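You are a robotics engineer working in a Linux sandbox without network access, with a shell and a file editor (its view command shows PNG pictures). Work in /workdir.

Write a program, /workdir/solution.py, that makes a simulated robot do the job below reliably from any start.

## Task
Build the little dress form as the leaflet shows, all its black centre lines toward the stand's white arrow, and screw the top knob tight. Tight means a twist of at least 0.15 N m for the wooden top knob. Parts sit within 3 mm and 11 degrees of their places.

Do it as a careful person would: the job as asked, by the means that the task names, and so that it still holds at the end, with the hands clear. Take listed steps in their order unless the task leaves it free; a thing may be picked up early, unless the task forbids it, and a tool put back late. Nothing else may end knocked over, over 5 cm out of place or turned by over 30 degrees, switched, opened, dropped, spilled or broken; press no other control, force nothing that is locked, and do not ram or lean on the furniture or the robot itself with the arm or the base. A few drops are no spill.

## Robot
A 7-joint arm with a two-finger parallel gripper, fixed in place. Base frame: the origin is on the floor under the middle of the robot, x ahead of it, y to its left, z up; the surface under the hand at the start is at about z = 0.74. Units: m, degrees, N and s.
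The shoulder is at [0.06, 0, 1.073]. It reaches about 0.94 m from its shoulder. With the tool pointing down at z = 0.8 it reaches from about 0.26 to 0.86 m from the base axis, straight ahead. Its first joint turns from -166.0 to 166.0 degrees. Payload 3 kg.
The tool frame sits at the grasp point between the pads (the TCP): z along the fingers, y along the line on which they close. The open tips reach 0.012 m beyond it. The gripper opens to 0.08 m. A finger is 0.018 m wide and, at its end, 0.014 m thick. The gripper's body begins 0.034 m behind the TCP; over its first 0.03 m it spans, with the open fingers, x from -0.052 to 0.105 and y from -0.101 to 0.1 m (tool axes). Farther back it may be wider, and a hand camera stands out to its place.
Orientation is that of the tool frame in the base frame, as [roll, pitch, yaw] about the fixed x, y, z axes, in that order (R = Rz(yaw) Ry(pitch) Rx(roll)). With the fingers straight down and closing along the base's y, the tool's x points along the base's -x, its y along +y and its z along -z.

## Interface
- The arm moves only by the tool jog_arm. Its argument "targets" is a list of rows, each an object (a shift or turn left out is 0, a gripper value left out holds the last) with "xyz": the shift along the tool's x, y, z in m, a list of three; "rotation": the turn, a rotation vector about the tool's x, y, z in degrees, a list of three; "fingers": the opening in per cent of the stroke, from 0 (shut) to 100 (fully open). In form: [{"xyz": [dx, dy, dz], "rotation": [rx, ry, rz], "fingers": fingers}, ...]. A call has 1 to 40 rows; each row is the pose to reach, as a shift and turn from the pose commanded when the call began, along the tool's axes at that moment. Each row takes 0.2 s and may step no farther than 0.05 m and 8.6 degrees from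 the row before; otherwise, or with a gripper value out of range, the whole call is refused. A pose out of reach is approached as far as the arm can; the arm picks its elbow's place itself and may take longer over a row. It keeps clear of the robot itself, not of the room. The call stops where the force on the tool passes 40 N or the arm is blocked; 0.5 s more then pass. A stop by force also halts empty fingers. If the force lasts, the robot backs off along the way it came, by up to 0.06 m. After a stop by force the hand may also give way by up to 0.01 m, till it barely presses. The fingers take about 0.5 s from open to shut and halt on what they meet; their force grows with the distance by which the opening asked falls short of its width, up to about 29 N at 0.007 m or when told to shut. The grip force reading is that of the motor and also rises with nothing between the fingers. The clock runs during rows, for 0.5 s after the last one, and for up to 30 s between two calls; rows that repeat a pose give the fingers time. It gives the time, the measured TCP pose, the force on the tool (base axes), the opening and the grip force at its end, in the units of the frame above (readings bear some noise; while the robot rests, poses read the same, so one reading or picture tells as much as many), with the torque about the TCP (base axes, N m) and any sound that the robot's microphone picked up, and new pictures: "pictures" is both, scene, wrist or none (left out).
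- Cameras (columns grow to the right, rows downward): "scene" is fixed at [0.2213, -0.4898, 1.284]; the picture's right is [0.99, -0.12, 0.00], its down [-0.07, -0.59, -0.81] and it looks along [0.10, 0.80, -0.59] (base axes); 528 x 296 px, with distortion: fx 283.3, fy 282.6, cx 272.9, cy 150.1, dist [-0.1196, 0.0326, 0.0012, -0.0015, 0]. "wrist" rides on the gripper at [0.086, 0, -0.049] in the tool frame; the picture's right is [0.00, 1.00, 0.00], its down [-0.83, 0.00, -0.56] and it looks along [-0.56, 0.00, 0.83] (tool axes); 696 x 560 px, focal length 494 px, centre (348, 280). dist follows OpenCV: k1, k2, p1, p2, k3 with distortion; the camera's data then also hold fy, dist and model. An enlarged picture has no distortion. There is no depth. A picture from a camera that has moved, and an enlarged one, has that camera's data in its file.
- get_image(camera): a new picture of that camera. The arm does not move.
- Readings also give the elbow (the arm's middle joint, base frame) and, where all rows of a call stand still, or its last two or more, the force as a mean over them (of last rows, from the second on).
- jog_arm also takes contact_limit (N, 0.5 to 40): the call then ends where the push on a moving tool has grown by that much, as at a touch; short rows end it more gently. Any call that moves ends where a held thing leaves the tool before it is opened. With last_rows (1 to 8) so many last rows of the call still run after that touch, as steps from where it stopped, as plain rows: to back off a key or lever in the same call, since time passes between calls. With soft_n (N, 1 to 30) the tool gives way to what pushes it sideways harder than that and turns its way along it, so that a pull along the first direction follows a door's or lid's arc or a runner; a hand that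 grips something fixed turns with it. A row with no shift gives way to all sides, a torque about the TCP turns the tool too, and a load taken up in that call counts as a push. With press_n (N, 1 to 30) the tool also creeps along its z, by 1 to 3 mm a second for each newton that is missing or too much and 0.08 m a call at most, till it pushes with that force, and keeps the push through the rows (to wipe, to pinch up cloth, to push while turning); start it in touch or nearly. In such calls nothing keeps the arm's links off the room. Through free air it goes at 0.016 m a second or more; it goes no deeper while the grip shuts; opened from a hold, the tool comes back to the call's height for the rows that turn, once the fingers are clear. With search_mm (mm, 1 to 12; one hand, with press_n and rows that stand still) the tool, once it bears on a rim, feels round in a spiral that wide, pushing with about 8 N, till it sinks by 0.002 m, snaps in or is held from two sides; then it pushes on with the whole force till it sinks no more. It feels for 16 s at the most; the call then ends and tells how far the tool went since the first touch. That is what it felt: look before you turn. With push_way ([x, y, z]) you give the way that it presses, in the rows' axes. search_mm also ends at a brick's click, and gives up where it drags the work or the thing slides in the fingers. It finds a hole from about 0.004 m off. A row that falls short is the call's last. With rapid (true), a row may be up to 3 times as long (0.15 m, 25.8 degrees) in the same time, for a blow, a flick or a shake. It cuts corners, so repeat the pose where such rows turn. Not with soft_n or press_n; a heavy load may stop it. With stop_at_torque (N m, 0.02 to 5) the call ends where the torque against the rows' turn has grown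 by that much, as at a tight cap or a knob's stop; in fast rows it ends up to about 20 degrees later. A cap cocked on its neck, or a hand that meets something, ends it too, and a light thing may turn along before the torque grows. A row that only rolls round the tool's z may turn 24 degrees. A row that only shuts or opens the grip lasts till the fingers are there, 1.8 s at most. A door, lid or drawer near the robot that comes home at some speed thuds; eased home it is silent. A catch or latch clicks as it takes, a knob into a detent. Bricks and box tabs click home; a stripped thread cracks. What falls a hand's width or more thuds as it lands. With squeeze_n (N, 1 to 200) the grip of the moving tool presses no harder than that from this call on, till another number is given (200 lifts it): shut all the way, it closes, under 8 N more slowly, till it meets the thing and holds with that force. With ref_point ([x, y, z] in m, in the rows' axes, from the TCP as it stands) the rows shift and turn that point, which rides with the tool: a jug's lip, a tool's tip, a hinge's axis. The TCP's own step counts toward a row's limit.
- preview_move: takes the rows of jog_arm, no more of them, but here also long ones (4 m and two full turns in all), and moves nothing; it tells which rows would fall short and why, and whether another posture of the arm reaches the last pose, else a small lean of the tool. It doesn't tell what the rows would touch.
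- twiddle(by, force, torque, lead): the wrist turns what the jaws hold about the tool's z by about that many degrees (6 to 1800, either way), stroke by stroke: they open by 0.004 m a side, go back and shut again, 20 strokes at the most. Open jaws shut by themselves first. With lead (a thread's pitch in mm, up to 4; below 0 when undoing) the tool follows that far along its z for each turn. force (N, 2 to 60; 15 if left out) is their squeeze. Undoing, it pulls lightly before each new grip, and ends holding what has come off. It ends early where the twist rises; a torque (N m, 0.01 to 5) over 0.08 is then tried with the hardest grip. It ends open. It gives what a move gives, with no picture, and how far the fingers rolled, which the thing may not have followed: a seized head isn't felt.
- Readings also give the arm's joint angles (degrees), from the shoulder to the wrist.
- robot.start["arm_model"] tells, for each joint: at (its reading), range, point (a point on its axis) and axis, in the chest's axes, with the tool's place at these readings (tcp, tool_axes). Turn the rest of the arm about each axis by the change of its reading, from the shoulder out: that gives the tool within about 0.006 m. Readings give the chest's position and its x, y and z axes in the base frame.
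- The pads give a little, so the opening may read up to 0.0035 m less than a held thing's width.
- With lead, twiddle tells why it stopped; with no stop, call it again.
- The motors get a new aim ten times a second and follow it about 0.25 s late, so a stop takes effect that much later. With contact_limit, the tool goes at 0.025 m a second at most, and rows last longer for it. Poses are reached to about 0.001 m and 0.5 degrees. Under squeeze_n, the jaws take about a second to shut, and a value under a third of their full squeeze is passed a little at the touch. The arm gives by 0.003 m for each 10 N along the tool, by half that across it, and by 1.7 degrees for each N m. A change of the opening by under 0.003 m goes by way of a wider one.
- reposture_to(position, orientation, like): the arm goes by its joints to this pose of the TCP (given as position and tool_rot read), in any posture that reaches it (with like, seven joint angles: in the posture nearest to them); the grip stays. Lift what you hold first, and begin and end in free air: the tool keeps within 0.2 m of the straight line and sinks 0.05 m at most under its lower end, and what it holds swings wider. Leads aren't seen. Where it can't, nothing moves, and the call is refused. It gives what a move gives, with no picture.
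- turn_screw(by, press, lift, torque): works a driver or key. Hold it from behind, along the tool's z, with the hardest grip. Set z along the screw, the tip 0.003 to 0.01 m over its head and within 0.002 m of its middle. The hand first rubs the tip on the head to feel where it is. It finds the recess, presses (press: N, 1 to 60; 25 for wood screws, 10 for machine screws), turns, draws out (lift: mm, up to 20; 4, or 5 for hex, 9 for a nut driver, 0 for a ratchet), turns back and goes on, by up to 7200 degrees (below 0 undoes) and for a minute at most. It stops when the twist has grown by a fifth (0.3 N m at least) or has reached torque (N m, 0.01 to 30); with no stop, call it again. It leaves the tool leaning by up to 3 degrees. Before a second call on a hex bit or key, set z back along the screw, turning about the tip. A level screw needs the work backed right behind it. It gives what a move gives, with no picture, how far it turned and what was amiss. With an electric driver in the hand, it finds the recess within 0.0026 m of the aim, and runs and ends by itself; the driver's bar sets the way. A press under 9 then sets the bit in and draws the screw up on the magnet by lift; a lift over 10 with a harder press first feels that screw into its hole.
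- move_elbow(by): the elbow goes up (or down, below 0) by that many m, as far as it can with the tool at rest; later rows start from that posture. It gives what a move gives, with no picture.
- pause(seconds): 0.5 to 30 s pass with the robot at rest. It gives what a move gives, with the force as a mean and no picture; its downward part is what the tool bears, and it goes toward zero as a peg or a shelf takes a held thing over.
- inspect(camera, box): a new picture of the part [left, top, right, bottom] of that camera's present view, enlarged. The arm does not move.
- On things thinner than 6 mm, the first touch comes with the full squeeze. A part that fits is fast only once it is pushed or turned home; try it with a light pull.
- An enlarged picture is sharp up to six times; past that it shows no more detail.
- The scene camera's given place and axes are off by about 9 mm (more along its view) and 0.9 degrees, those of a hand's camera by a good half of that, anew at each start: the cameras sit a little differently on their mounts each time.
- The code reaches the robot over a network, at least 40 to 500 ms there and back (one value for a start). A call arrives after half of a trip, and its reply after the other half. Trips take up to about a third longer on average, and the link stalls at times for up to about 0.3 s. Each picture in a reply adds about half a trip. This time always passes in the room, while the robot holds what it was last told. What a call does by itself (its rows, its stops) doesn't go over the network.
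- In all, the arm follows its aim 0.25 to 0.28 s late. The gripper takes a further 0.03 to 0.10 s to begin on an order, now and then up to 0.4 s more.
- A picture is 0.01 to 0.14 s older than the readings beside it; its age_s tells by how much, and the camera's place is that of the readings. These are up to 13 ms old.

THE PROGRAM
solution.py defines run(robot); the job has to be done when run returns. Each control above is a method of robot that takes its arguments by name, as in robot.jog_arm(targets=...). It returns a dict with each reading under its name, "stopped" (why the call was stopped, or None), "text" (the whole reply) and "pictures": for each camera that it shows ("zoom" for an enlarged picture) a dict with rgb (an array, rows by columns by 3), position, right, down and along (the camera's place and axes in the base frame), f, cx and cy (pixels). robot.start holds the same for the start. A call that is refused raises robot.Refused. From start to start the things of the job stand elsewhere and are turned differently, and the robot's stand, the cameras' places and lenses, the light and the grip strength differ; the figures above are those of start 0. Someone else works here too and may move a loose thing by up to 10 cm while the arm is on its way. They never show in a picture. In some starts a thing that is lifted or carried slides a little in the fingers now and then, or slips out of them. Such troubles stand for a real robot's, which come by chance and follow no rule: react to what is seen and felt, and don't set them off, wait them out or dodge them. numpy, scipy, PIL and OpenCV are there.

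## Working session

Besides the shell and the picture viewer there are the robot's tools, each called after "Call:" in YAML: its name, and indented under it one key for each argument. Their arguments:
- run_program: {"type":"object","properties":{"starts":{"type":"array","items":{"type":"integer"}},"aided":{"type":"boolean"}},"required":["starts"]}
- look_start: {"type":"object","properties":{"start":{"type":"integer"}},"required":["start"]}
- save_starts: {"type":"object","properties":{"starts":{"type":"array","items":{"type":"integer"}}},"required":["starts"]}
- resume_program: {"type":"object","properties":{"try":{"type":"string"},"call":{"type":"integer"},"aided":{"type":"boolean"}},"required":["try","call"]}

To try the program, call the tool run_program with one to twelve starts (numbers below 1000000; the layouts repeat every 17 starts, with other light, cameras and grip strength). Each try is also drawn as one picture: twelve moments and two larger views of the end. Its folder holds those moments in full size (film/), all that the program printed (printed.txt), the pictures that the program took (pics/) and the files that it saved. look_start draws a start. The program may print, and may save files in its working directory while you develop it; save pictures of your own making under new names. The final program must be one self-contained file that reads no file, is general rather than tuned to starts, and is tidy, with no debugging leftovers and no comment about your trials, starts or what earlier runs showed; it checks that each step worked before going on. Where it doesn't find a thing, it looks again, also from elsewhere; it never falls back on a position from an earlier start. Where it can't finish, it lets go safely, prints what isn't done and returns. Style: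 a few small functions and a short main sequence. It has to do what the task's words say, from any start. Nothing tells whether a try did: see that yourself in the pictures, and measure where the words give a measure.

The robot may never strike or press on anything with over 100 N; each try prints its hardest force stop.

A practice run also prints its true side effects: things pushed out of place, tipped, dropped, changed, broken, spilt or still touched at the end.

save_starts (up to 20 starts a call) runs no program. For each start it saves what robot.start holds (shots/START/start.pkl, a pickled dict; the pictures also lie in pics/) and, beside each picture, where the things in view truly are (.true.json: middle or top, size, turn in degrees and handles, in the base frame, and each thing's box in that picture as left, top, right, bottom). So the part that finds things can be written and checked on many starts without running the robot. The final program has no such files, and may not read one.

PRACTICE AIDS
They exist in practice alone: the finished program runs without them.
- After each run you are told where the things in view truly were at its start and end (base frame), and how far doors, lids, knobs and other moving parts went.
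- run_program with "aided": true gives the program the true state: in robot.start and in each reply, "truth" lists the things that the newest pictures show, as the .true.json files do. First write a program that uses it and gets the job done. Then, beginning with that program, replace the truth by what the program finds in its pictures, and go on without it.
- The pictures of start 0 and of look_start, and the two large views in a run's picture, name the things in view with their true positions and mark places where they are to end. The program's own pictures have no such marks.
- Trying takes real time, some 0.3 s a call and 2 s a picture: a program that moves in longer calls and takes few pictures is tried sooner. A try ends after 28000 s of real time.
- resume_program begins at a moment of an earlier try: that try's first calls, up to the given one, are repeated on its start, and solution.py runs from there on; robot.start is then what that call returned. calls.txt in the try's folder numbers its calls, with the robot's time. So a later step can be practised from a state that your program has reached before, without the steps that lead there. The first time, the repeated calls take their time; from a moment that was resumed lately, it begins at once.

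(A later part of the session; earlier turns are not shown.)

View /workdir/m.png

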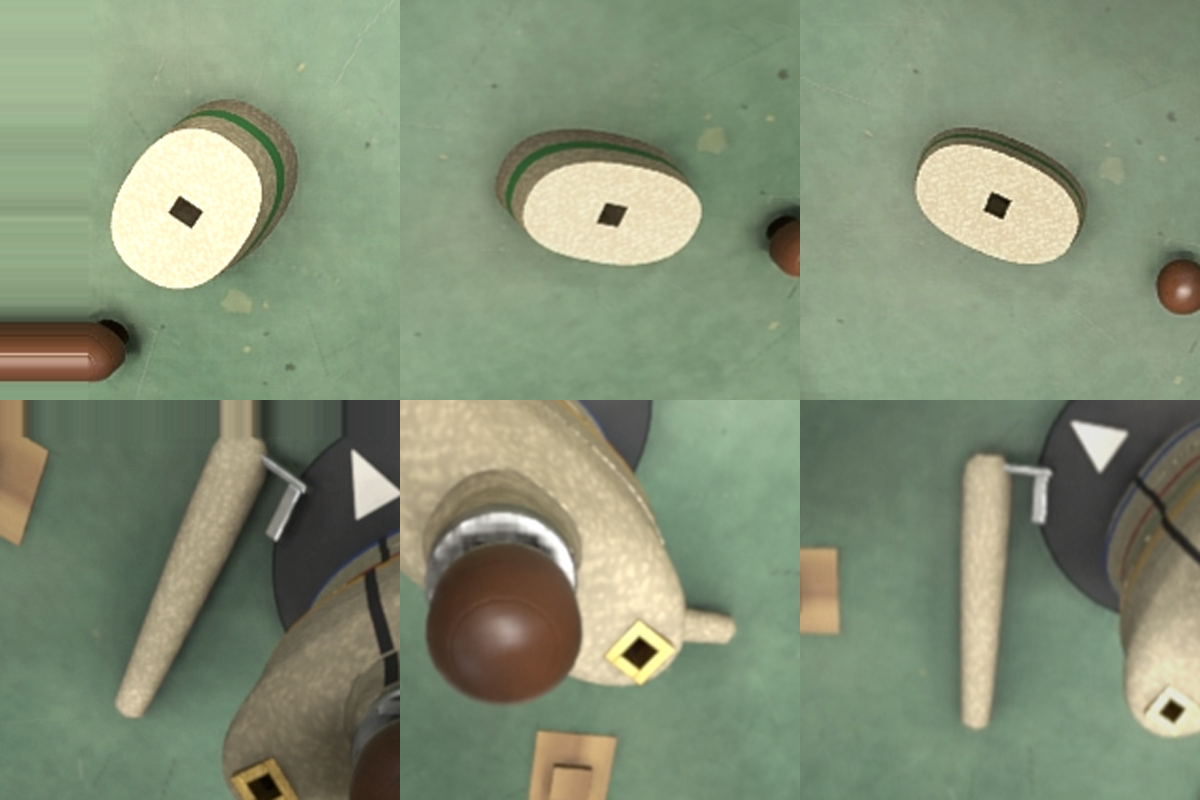

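```bash
cd /workdir; ls; wc -l src/*.py; cat dev/build.sh
```

```text
dev
lay.py
leaf.png
m.png
m_scene.png
pics
runs
shots
solution.py
src
start0
   75 src/a_geometry.py
  125 src/b_shapes.py
  173 src/c_vision.py
  136 src/d_table.py
  126 src/e_reach.py
  123 src/f_hand.py
  214 src/g_bench.py
  158 src/h_plan.py
  244 src/i_job.py
   10 src/z_run.py
 1384 total
#!/bin/bash
# build.sh [dev [RUN EVENT [extra.py]]]
cd /workdir; cat src/*.py > solution.py
if [ "$1" = dev ]; then cat dev/trace.py >> solution.py
  if [ -n "$2" ] && [ "$2" != - ]; then python3 - "$2" "$3" >> solution.py <<'PY'
import sys,pickle,base64
L=pickle.load(open(f'/workdir/runs/{sys.argv[1]}/log.pkl','rb')); st=L['events'][int(sys.argv[2])]['before']
st['homes']={}
print(f"import base64 as _b64\n_RESUME.append(_pickle.loads(_b64.b64decode({base64.b64encode(pickle.dumps(st))!r})))")
PY
  fi
  [ -n "$4" ] && cat "$4" >> solution.py
fi
python3 -m py_compile solution.py && wc -l solution.py; rm -rf __pycache__
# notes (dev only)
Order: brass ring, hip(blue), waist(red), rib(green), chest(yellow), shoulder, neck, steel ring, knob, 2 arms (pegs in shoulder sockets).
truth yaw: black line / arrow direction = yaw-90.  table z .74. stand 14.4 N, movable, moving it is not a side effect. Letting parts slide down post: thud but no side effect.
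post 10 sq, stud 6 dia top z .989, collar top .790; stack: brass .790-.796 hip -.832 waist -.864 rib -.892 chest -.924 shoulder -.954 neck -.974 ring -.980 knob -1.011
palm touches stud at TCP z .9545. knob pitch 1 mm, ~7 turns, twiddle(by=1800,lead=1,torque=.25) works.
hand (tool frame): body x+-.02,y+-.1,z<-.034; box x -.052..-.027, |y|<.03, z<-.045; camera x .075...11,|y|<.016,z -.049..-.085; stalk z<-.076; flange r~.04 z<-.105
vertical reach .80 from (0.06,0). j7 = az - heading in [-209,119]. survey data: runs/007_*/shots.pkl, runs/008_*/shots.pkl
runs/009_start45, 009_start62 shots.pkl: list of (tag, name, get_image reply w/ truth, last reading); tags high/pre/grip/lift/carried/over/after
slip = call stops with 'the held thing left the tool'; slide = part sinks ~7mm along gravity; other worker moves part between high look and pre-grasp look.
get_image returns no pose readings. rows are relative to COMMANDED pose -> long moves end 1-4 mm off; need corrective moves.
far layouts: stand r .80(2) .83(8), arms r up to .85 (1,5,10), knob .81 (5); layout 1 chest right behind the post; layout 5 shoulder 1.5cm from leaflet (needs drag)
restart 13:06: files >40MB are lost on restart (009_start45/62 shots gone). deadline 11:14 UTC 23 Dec
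```

```bash
cd /workdir; cat src/a_geometry.py src/b_shapes.py
```

```text
"""Builds the quarter-scale dress form of the leaflet, guided by the hand camera and by touch."""
import copy
import itertools
from contextlib import suppress
from dataclasses import dataclass, replace

import cv2
import numpy as np
from scipy import ndimage
from scipy.spatial import cKDTree
from scipy.spatial.transform import Rotation

MM = 0.001
UP = np.array([0.0, 0.0, 1.0])
TABLE_Z = 0.74
ARM_ROOT = np.array([0.06, 0.0, 1.073])


class Setback(Exception):
    """A step did not work; it may be tried again."""


# ---------------------------------------------------------------- poses (4 x 4 matrices)

def frame(position=(0, 0, 0), turn=(0, 0, 0)):
    """The pose with that position and that rotation vector (degrees)."""
    pose = np.eye(4)
    pose[:3, :3] = Rotation.from_rotvec(np.array(turn, float), degrees=True).as_matrix()
    pose[:3, 3] = position
    return pose


def upright(xy, z, yaw):
    return frame([xy[0], xy[1], z], [0, 0, yaw])


def apply(pose, points):
    return np.asarray(points, float) @ pose[:3, :3].T + pose[:3, 3]


def inverse(pose):
    return np.linalg.inv(pose)


def raised(pose, height):
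    return frame(height * UP) @ pose


def turn_of(pose):
    return Rotation.from_matrix(pose[:3, :3]).as_rotvec(degrees=True)


def bearing(vector):
    return np.degrees(np.arctan2(vector[1], vector[0]))


def toward(angle):
    return np.array([np.cos(np.radians(angle)), np.sin(np.radians(angle)), 0.0])


def wrap(angle, low=-180.0):
    return (angle - low) % 360 + low


def distance(a, b):
    """Horizontal distance between two poses."""
    return np.linalg.norm(a[:2, 3] - b[:2, 3])


def unit(vectors):
    return vectors / np.linalg.norm(vectors, axis=-1, keepdims=True)


def tilt(pose):
    return np.degrees(np.arccos(np.clip(abs(pose[2, 2]), 0, 1)))


# ---------------------------------------------------------------- what the things look like
# Sizes are in mm; a thing's x points to its front and its z up from its foot.
# A paint is two tones (see `tones`), relative to the table cloth: as it looks dull and in glare.

def paint(*tone, glare=None):
    return np.array([*tone, *(glare or tone)], float)


LINEN, BLACK, HOLE = paint(0.33, 0.5, 0), paint(-0.55, 0.42, 0.1), paint(-0.48, 0.6, -0.12)
BEECH, WALNUT, BORE = paint(0.13, 0.71, -0.12), paint(-0.2, 1.03, -0.1), paint(-0.25, 0.72, -0.1)
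IRON, WHITE, POST = paint(-0.2, 0.37, 0.19), paint(0.47, 0.38, 0.17), paint(-0.3, 0.1, 0.05, glare=(0.2, 0.3, 0.15))
BRASS, STEEL = paint(0, 0.75, -0.5, glare=(0.6, 0.45, 0)), paint(0, 0.37, 0.17, glare=(0.55, 0.37, 0.17))
BLUE, RED, GREEN, YELLOW = paint(0, -0.2, 0.75), paint(-0.05, 1.9, 0), paint(-0.1, -0.3, -0.35), paint(0.25, 0.8, -0.65)
SHADE = paint(-0.42, -0.06, -0.03)


class Shape:
    """A pile of flat painted plates. Drawn from the lowest up, they hide one another rightly."""

    def __init__(self, plates):
        self.plates = plates
        self.heights = MM * np.array([z for z, _, _ in plates], float)
        self.paints = np.array([colour for _, _, colour in plates], np.float32)
        self.points = MM * np.vstack([np.column_stack([rim, np.full(len(rim), z)]) for z, rim, _ in plates])
        self.starts = np.cumsum([0] + [len(rim) for _, rim, _ in plates])
        self.high = self.points.max(0)
        self.corners = np.array(list(itertools.product(*zip(self.points.min(0), self.high))))
        rims = np.split(self.points, self.starts[1:-1])
        dense = np.vstack([np.vstack(np.linspace(rim, np.roll(rim, 1, 0), 2 + 36 // len(rim))) for rim in rims])[::-1]
        self.cloud = dense[np.unique(np.round(dense / (4 * MM)) @ [1, 1e3, 1e6], return_index=True)[1]]

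    def carrying(self, loads):
        """This shape together with others, given as (shape, nearly upright pose on this one)."""
        moved = [(z + pose[2, 3] / MM, rim @ pose[:2, :2].T + z * pose[:2, 2] + pose[:2, 3] / MM, colour)
                 for shape, pose in loads for z, rim, colour in shape.plates]
        return Shape(self.plates + moved)


def oval(a, b, power=2.0):
    rays = np.array([toward(angle)[:2] for angle in range(0, 360, 10)])
    return rays / np.sum(abs(rays) ** power, 1, keepdims=True) ** (1 / power) * [a, b]


def oblong(a, b):
    return np.array([[a, b], [-a, b], [-a, -b], [a, -b]], float)


def loft(profile, rim, colour, at=(0, 0)):
    """Plates through rows of (height, half depth, half width); steep walls lie in shade."""
    heights, depths, widths = np.array(profile, float).T
    z = np.linspace(heights[0], heights[-1], int(np.ptp(heights) / 0.75) + 2)
    a, b = np.interp(z, heights, depths), np.interp(z, heights, widths)
    shade = 1 - np.sin(np.arctan(-np.gradient((a + b) / 2, z))).clip(0)
    shade[-1] = 0
    return [(z[i], rim(a[i], b[i]) + at, colour + shade[i] * SHADE) for i in range(len(z))]


def block(a, b, low, high, colour, at=(0, 0)):
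    return loft([(low, a, b), (high, a, b)], oblong, colour, at)


def turned(profile, colour, at=(0, 0)):
    return loft([(z, radius, radius) for z, radius in profile], oval, colour, at)


def section(profile, band=None, line_on_top=True):
    """A linen slice of the body, with its band, its black centre line and its square hole."""
    top, plates = profile[-1][0], []
    for z, rim, colour in loft(profile, lambda a, b: oval(a, b, 2.5), LINEN):
        if band is not None and abs(z - top / 2) < 2.6:
            colour = colour - LINEN + band
        front = rim[:, 0].max()
        back = 5.5 if line_on_top else front - (3 if z < top else 0)
        plates += [(z, rim, colour), (z, oblong((front - back) / 2, 1.6) + [(front + back) / 2, 0], BLACK)]
    return plates + [(top, oblong(5.5, 5.5), HOLE)]


def ring(radius, bore, colour):
    return turned([(0, radius), (6, radius)], colour) + [(6, oval(bore, bore), BORE)]


def socket(y):
    return block(6.2, 6.2, 17, 25, BRASS, (0, y)) + [(25, oblong(3.5, 3.5) + (0, y), HOLE)]


SHAPES = {name: Shape(plates) for name, plates in {
    'brass ring': ring(22.5, 7.5, BRASS),
    'hip': section([(0, 27, 44), (18, 28, 46), (36, 25.5, 42)], BLUE),
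    'waist': section([(0, 25.5, 42), (16, 24, 39), (32, 24.5, 40)], RED),
    'rib': section([(0, 24.5, 40), (14, 26, 42), (28, 27.5, 44.5)], GREEN),
    'chest': section([(0, 27.5, 44.5), (16, 29, 48), (32, 27, 49)], YELLOW),
    'shoulder': section([(0, 27, 49), (6, 26, 50), (13, 24, 55), (18, 22, 53), (24, 18, 38), (30, 14, 18)],
                        line_on_top=False) + socket(43) + socket(-43),
    'neck': section([(0, 16, 17.5), (8, 14.5, 15), (20, 14.5, 14.5)]),
    'steel ring': ring(15, 3.5, STEEL),
    'knob': turned([(0, 8), (10, 8), (14, 13.5), (23.5, 13.5), (28.5, 9), (31, 2)], WALNUT),
    'arm': turned([(-137, 4), (-134, 7), (-70, 10), (-10, 12), (1, 11), (7, 5)], LINEN, (26, 0))
           + block(10.5, 5, 0, 3, STEEL, (6.5, 0)) + block(3, 3, -20, 0, STEEL),
    'stand': turned([(0, 66), (5, 66), (20, 10.5), (50, 10.5)], IRON)
             + [(15, np.array([[60, 0], [35, 11], [35, -11]]), WHITE)]
             + loft([(50, 5, 5), (228, 5, 5), (232, 3, 3)], oblong, POST)
             + turned([(232, 3), (246, 3), (249, 1.8)], STEEL),
    'ring rest': block(62.5, 22, 0, 2, BEECH) + block(11, 11, 2, 8, BEECH, (-32, 0)) + block(11, 11, 2, 8, BEECH, (37.5, 0)),
    'arm rest': block(34, 34, 0, 8, IRON) + block(11, 11, 8, 134, BEECH) + block(27, 12, 134, 160, BEECH),
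}.items()}
ARMS = ('first arm', 'second arm')
SHAPES.update(dict.fromkeys(ARMS, SHAPES.pop('arm')))


@dataclass(eq=False)
class Thing:
    """A shape at a pose, and how well its edges agreed with the pictures there (0 to 1)."""
    shape: Shape
    pose: np.ndarray
    agreement: float = 0.0

    @property
    def place(self):
        return self.pose[:3, 3]

    @property
    def cloud(self):
        return apply(self.pose, self.shape.cloud)
```

```bash
cd /workdir; cat src/c_vision.py src/d_table.py
```

```text
# ---------------------------------------------------------------- fitting shapes to pictures

def tones(rgb):
    """Brightness, redness and blueness as logarithms, so that a change of light only shifts them."""
    red, green, blue = np.moveaxis(np.log(np.asarray(rgb, np.float32) + 12), -1, 0)
    return np.stack([(red + green + blue) / 5, 2 * (red - green), 1.2 * (blue - green)], -1)


def sample(image, spots):
    return cv2.remap(image, spots.astype(np.float32), None, cv2.INTER_LINEAR)


@dataclass
class View:
    """A picture in tones, the pixels that no finger hides (`seen`), and the camera that took it."""
    image: np.ndarray
    seen: np.ndarray
    camera: np.ndarray
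    focal: float
    centre: np.ndarray

    def pixels(self, points):
        local = (points - self.camera[:3, 3]) @ self.camera[:3, :3]
        return self.centre + self.focal * local[..., :2] / np.maximum(local[..., 2:], 0.005)

    def shows(self, points):
        return sample(self.seen, self.pixels(np.atleast_2d(points))[None])[0] > 0

    def window(self, points, grain, margin):
        """The part of the picture around the points, with pixels no finer than `grain` there."""
        native = np.median(np.linalg.norm(points - self.camera[:3, 3], axis=1)) / self.focal
        scale = min(1.0, native / grain)
        spots = self.pixels(points)
        low = np.maximum(spots.min(0) - margin / scale, 0).astype(int)
        high = np.minimum(spots.max(0) + margin / scale, self.seen.shape[::-1]).astype(int)
        if min(high - low) * scale < 8:
            return None
        image, seen = (cv2.resize(layer[low[1]:high[1], low[0]:high[0]], None, fx=scale, fy=scale,
                                  interpolation=cv2.INTER_AREA) for layer in (self.image, self.seen))
        return View(image, seen, self.camera, self.focal * scale, (self.centre - low + 0.5) * scale - 0.5)


def draw(things, view, fine=2):
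    """How the view would show the things on the cloth: paints, and each pixel's height on the first thing."""
    size, plates = np.array(view.seen.shape[::-1]), []
    for thing in things:
        bounds = view.pixels(apply(thing.pose, thing.shape.corners))
        if all(bounds.max(0) > 0) and all(bounds.min(0) < size):
            shape = thing.shape
            spots = (((view.pixels(apply(thing.pose, shape.points)) + 0.5) * fine - 0.5) * 16).round().astype(np.int32)
            plates += [(thing.place[2] + z, spots[a:b], colour, z if thing is things[0] else np.nan)
                       for z, a, b, colour in zip(shape.heights, shape.starts, shape.starts[1:], shape.paints)
                       if thing.place[2] + z < view.camera[2, 3] - 0.02]
    plates.sort(key=lambda plate: plate[0])
    canvas = np.zeros(fine * size[::-1], np.uint16)
    for number, plate in enumerate(plates, 1):
        cv2.fillConvexPoly(canvas, plate[1], number, shift=4)
    paints = np.array([np.zeros(6)] + [plate[2] for plate in plates], np.float32)
    heights = np.array([np.nan] + [plate[3] for plate in plates])
    topmost = cv2.dilate(canvas, np.ones((fine + 2, fine + 2)))[fine // 2::fine, fine // 2::fine]
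    return cv2.resize(paints.take(canvas, 0), None, fx=1 / fine, fy=1 / fine, interpolation=cv2.INTER_LINEAR), heights[topmost]


def outline(drawn, usable):
    """Pixels on the sharp edges of a drawing, and the direction across each."""
    dx, dy = (cv2.Sobel(drawn, -1, *order, scale=1 / 8) for order in ((1, 0), (0, 1)))
    xx, xy, yy = (np.einsum('rck,rck->rc', a, b) for a, b in ((dx, dx), (dx, dy), (dy, dy)))
    strength = np.hypot(xx - yy, 2 * xy)
    rows, columns = np.nonzero((strength > 0.14 ** 2) & usable)
    angle = np.arctan2(2 * xy[rows, columns], (xx - yy)[rows, columns]) / 2
    spots, normals = np.column_stack([columns, rows]), np.column_stack([np.cos(angle), np.sin(angle)])
    if not len(spots):
        return spots, normals
    crest = strength[rows, columns] >= sample(strength, spots[:, None] + [[-1], [1]] * normals[:, None]).max(1)
    return spots[crest], normals[crest]


@dataclass
class Edges:
    """Points on a thing's edges, and the lines of a view on which they were found."""
    view: View
    points: np.ndarray
    normals: np.ndarray
    found: np.ndarray
    weights: np.ndarray
    agreement: np.ndarray


def match_edges(thing, around, view, grain, reach):
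    """Seeks each drawn edge of the thing in the picture, up to `reach` pixels to either side."""
    view = view.window(thing.cloud, grain, reach + 6)
    if view is None:
        return None
    drawn, heights = draw([thing, *around], view)
    drawn = cv2.GaussianBlur(drawn, (0, 0), 0.7)
    spots, normals = outline(drawn, np.isfinite(heights) & (cv2.erode(view.seen, np.ones((5, 5)), borderValue=0) > 0))
    if len(spots) < 12:
        return None

    def slopes(image, half):
        return np.diff(sample(image, spots[:, None] + np.arange(-half, half + 1)[:, None] * normals[:, None]), axis=1)

    wanted = np.stack([slopes(drawn[..., :3], 2), slopes(drawn[..., 3:], 2)])
    wanted /= np.linalg.norm(wanted, axis=(2, 3), keepdims=True) + 0.01
    shown = slopes(cv2.GaussianBlur(view.image, (0, 0), 0.6), reach + 2)
    shown = np.lib.stride_tricks.sliding_window_view(shown, 4, axis=1)
    overlap = np.einsum('lnkc,nsck->lns', wanted, shown).max(0)
    likeness = overlap / np.sqrt((shown ** 2).sum((2, 3)) + 0.06 ** 2)
    shifts, each = np.arange(-reach, reach + 1), np.arange(len(spots))
    best = np.argmax(likeness + 0.3 * np.tanh(3 * overlap) - 0.2 * (shifts / reach) ** 2, 1).clip(1, 2 * reach - 1)
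    left, peak, right = (overlap[each, best + k] for k in (-1, 0, 1))
    shift = shifts[best] + np.clip((right - left) / np.maximum(4 * peak - 2 * left - 2 * right, 1e-6), -1, 1)
    camera = inverse(thing.pose) @ view.camera
    rays = np.column_stack([(spots - view.centre) / view.focal, np.ones(len(spots))]) @ camera[:3, :3].T
    points = camera[:3, 3] + rays * ((heights[spots[:, 1], spots[:, 0]] - camera[2, 3]) / rays[:, 2])[:, None]
    weights = np.clip(2 * likeness[each, best] - 0.8, 0, 1) * min(1, 100 / len(spots))
    return Edges(view, points, normals, spots + shift[:, None] * normals, weights, likeness[:, reach].clip(0))


def edge_equations(edges, pose, pivot, camera):
    """The misses in pixels, and their slopes by a step (mm, degrees) of the pivot and of the camera."""
    seen = apply(inverse(camera) @ pose, edges.points)
    flat = seen[:, :2] / seen[:, 2:]
    misses = np.sum((edges.view.centre + edges.view.focal * flat - edges.found) * edges.normals, 1)
    slope = np.column_stack([edges.normals, -np.sum(edges.normals * flat, 1)]) * edges.view.focal / seen[:, 2:]
    own, lever = slope @ camera[:3, :3].T @ pivot[:3, :3], apply(inverse(pivot) @ pose, edges.points)
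    degree = np.radians(1)
    return misses, np.hstack([own * MM, np.cross(lever, own) * degree, -slope * MM, -np.cross(seen, slope) * degree])


def nudge(step):
    return frame(step[:3] * MM, step[3:])


FIXED, ON_TABLE, ROUND_ON_TABLE = (0,) * 6, (20, 20, 0, 0, 0, 20), (20, 20, 0, 0, 0, 0)
CAMERA_PLAY = (6, 6, 12, 1, 1, 1)
WIDE = ((2.5 * MM, 10), (2 * MM, 7))
ROUGH = ((2 * MM, 5), (1.2 * MM, 3), (0.8 * MM, 2))
FINE = ((2 * MM, 5), (1.2 * MM, 4), (0.6 * MM, 4), (0.3 * MM, 3), (0.3 * MM, 2))


def adjust(things, views, stages, play=ON_TABLE, around=(), pivot=None, camera_play=FIXED):
    """Moves the things, and the camera on its mount, till the drawn edges lie on the pictured ones.

    A play is the freedom along and about the axes of the pivot, in mm and degrees. Returns the
    camera's step and the evidence: above 0 where more edges were found than missed.
    """
    starts, pivots = [t.pose for t in things], [t.pose if pivot is None else pivot for t in things]
    scale, steps = np.array([*play * len(things), *camera_play], float), np.zeros(6 * len(things) + 6)
    shift = np.eye(4)
    for grain, reach in stages:
        matches = [(i, view.camera, edges) for i, thing in enumerate(things) for view in views
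                   if (edges := match_edges(thing, [t for t in (*things, *around) if t is not thing],
                                            replace(view, camera=view.camera @ shift), grain, reach))]
        for tolerance in (reach / 2, reach / 3, reach / 4, reach / 4):
            normal, pull = np.eye(len(steps)), -steps
            for i, camera, edges in matches:
                own = np.r_[6 * i:6 * i + 6, len(steps) - 6:len(steps)]
                misses, slopes = edge_equations(edges, things[i].pose, pivots[i], camera @ shift)
                slopes, weights = slopes * scale[own], edges.weights / (1 + (misses / tolerance) ** 2)
                normal[np.ix_(own, own)] += slopes.T * weights @ slopes
                pull[own] -= slopes.T * weights @ misses
            steps = steps + np.linalg.solve(normal, pull)
            *moves, shift = (nudge(step) for step in (steps * scale).reshape(-1, 6))
            for thing, start, centre, move in zip(things, starts, pivots, moves):
                thing.pose = centre @ move @ inverse(centre) @ start
    evidence = 0.0
    for i, thing in enumerate(things):
        agreement = np.concatenate([np.zeros(5)] + [edges.agreement for j, _, edges in matches if j == i])
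        thing.agreement, evidence = agreement.mean(), evidence + np.sum(agreement - 0.45)
    return shift, evidence


# ---------------------------------------------------------------- the table and what stands on it

CELL, LEAFLET_SLOPE = 4 * MM, 0.5
CELLS = np.stack(np.meshgrid(np.arange(-0.6, 1.15, CELL), np.arange(-0.7, 1.15, CELL), [TABLE_Z + 15 * MM]), -1)[:, :, 0]


def disc(cells):
    return cv2.getStructuringElement(cv2.MORPH_ELLIPSE, (cells, cells))


class Table:
    """A chart of the table: its edges, and where the pictures show bare cloth or something unknown."""

    def __init__(self, views, known=()):
        hues = [cv2.GaussianBlur(view.image[..., 1:], (0, 0), 1.2) for view in views]
        every = np.vstack([hue[::4, ::4].reshape(-1, 2) for hue in hues])
        self.cloth = np.median(every[every[:, 0] < np.percentile(every[:, 0], 12) + 0.07], 0)
        self.bare, looked = np.zeros((2, *CELLS.shape[:2]), bool)
        for view, hue in zip(views, hues):
            spots, seen = view.pixels(CELLS), view.seen.copy()
            green = (hue[..., 0] < self.cloth[0] + 0.19) & (abs(hue[..., 1] - self.cloth[1]) < 0.12) & (seen > 0)
            self.bare |= cv2.morphologyEx(sample(green.astype(np.uint8), spots), cv2.MORPH_OPEN, disc(4)) > 0
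            for thing in known:
                cover = cv2.convexHull(view.pixels(thing.cloud).astype(np.int32))
                cv2.fillConvexPoly(seen, cover, 0)
            looked |= cv2.erode(sample(seen, spots), disc(7)) > 0
        self.find_edges()
        local = apply(inverse(self.pose), CELLS)[..., :2]
        self.inside = np.all((local > 2 * CELL) & (local < self.size - 2 * CELL), -1)
        self.covered = cv2.morphologyEx((self.inside & looked & ~self.bare).astype(np.uint8), cv2.MORPH_OPEN, disc(3))

    def find_edges(self):
        """The table's pose (at its near right corner, x into its depth) and size, as far as seen."""
        pieces, _ = ndimage.label(self.bare)
        cloth = CELLS[pieces == np.argmax(np.bincount(pieces[self.bare]))]
        rim = cv2.approxPolyDP(cv2.convexHull(cloth[:, :2].astype(np.float32)), 2 * CELL, True)[:, 0]
        sides = np.roll(rim, -1, 0) - rim
        inward = np.column_stack([-sides[:, 1], sides[:, 0]])
        facing = np.sum(inward * (rim - ARM_ROOT[:2]), 1) > 0
        turn = upright((0, 0), TABLE_Z, bearing(inward[np.argmax(np.linalg.norm(sides, axis=1) * facing)]))
        local = apply(inverse(turn), cloth)[:, :2]
        self.pose, self.size = turn @ frame([*local.min(0), 0]), np.ptp(local, axis=0)

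    def holds(self, points):
        """Whether the points lie over the table, well away from its edges."""
        local = apply(inverse(self.pose), points)[:, :2]
        return np.all((local > 0.02) & (local < self.size - 0.02))

    def blobs(self):
        """The middle and the half width of everything that covers the cloth."""
        width = cv2.GaussianBlur(cv2.distanceTransform(self.covered, cv2.DIST_L2, 5) * CELL, (0, 0), 1)
        peaks, count = ndimage.label((width >= cv2.dilate(width, disc(11))) & (width > CELL))
        found = []
        for k in np.argsort(-np.array(ndimage.maximum(width, peaks, range(1, count + 1)))) + 1:
            middle = np.array([*CELLS[peaks == k].mean(0)[:2], TABLE_Z])
            if all(np.linalg.norm(middle - other) > 0.02 for other, _ in found):
                found.append((middle, width[peaks == k].max()))
        return found

    def walls(self):
        """Points on walls, which may stand at all edges but the near one."""
        (depth, length), heights = self.size, np.arange(0, 0.7, 0.025)
        foot = [(x, y) for x in np.arange(-0.3, depth, 0.015) for y in (0, length)]
        foot += [(depth, y) for y in np.arange(0, length, 0.015)]
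        return apply(self.pose, [(x, y, z) for x, y in foot for z in heights])

    def clutter(self):
        """Points on unknown things: small ones are low, a large one is a leaflet that leans back."""
        pieces, count = ndimage.label(self.covered)
        clouds = [np.zeros((0, 3))]
        for k in range(1, count + 1):
            local = apply(inverse(self.pose), CELLS[pieces == k]) * [1, 1, 0] + 0.025 * UP
            if len(local) * CELL ** 2 > 0.012:
                strips = ((local[:, 1] - local[:, 1].min()) / (2 * CELL)).astype(int)
                feet = ndimage.grey_opening(ndimage.minimum(local[:, 0], strips, np.arange(strips.max() + 1)), 7)
                local = [(foot + z * LEAFLET_SLOPE, local[:, 1].min() + (2 * strip + 1) * CELL, z)
                         for strip, foot in enumerate(feet) for z in np.arange(0, 0.28, 2 * CELL)]
            clouds.append(apply(self.pose, local))
        return np.vstack(clouds)


def guess_poses(shape, yaws, spot, views):
    """For each yaw, how much the shape resembles the steepest view near a spot, and at which pose."""
    top, radius = spot + min(shape.high[2], 0.025) * UP, max(shape.high[:2])
    rim = np.array([toward(angle) for angle in range(0, 360, 45)])
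    view = max(views, key=lambda v: v.shows(top + radius * rim).mean() - np.linalg.norm((v.camera[:3, 3] - spot)[:2]))
    window = view.window(top + (0.03 + 1.5 * radius) * rim, radius / 20, 2)
    if window is None:
        return []
    guesses, body = [], shape.cloud[shape.cloud[:, 2] < 0.04]
    for yaw in yaws:
        pose = upright(spot, spot[2], yaw)
        spots = window.pixels(apply(pose, body))
        low, high = np.maximum(spots.min(0) - 3, 0).astype(int), np.maximum(spots.max(0) + 4, 0).astype(int)
        drawn = draw([Thing(shape, pose)], window, 1)[0][low[1]:high[1], low[0]:high[0]]
        if min(drawn.shape[:2]) < 8:
            continue
        pattern = cv2.GaussianBlur(drawn[..., :3] + drawn[..., 3:], (0, 0), 0.7)
        _, likeness, _, corner = cv2.minMaxLoc(cv2.matchTemplate(window.image, pattern, cv2.TM_CCOEFF_NORMED))
        ray = window.camera[:3, :3] @ [*(window.pixels(top) + corner - low - window.centre) / window.focal, 1]
        place = window.camera[:3, 3] + ray * (top[2] - window.camera[2, 3]) / ray[2]
        guesses.append((likeness, upright(place, spot[2], yaw), view))
    return sorted(guesses, key=lambda guess: -guess[0])


def hue_miss(thing, view, cloth):
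    """How far the hues inside the thing's outline are from its own."""
    window = view.window(thing.cloud, 1.5 * MM, 2)
    if window is None:
        return 1.0
    drawn, heights = draw([thing], window, 1)
    inside = cv2.erode(np.isfinite(heights) * window.seen, disc(5)) > 0
    misses = np.linalg.norm(drawn[inside].reshape(-1, 2, 3)[..., 1:] - (window.image[inside][:, None, 1:] - cloth), axis=2)
    return np.median(np.append(misses.min(1), 1))


def candidates(shape, is_round, blobs, views, cloth):
    """The shape, fitted in one view at each of the blobs that resemble it most."""
    half_width = min(np.ptp(shape.cloud[shape.cloud[:, 2] < 0.02, :2], axis=0)) / 2
    yaws, play = ([0], ROUND_ON_TABLE) if is_round else (range(0, 360, 12), ON_TABLE)
    guesses = [guess for spot, width in blobs if 0.3 < width / half_width < 1.7
               for guess in guess_poses(shape, yaws, spot, views)[:1]]
    guesses.sort(key=lambda guess: hue_miss(Thing(shape, guess[1]), guess[2], cloth) - guess[0])
    for _, pose, view in guesses[:4]:
        thing = Thing(shape, pose)
        adjust([thing], [view], ROUGH[:2], play)
        if thing.agreement > 0.25 and hue_miss(thing, view, cloth) < 0.35:
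            yield thing


def best_facing(thing, facings, *fit):
    """The thing adjusted to the views, in the best of the turns in which it looks alike."""
    turns = [Thing(thing.shape, thing.pose @ frame(turn=[0, 0, facing])) for facing in facings]
    return max(turns, key=lambda turned_thing: adjust([turned_thing], *fit)[1])
```

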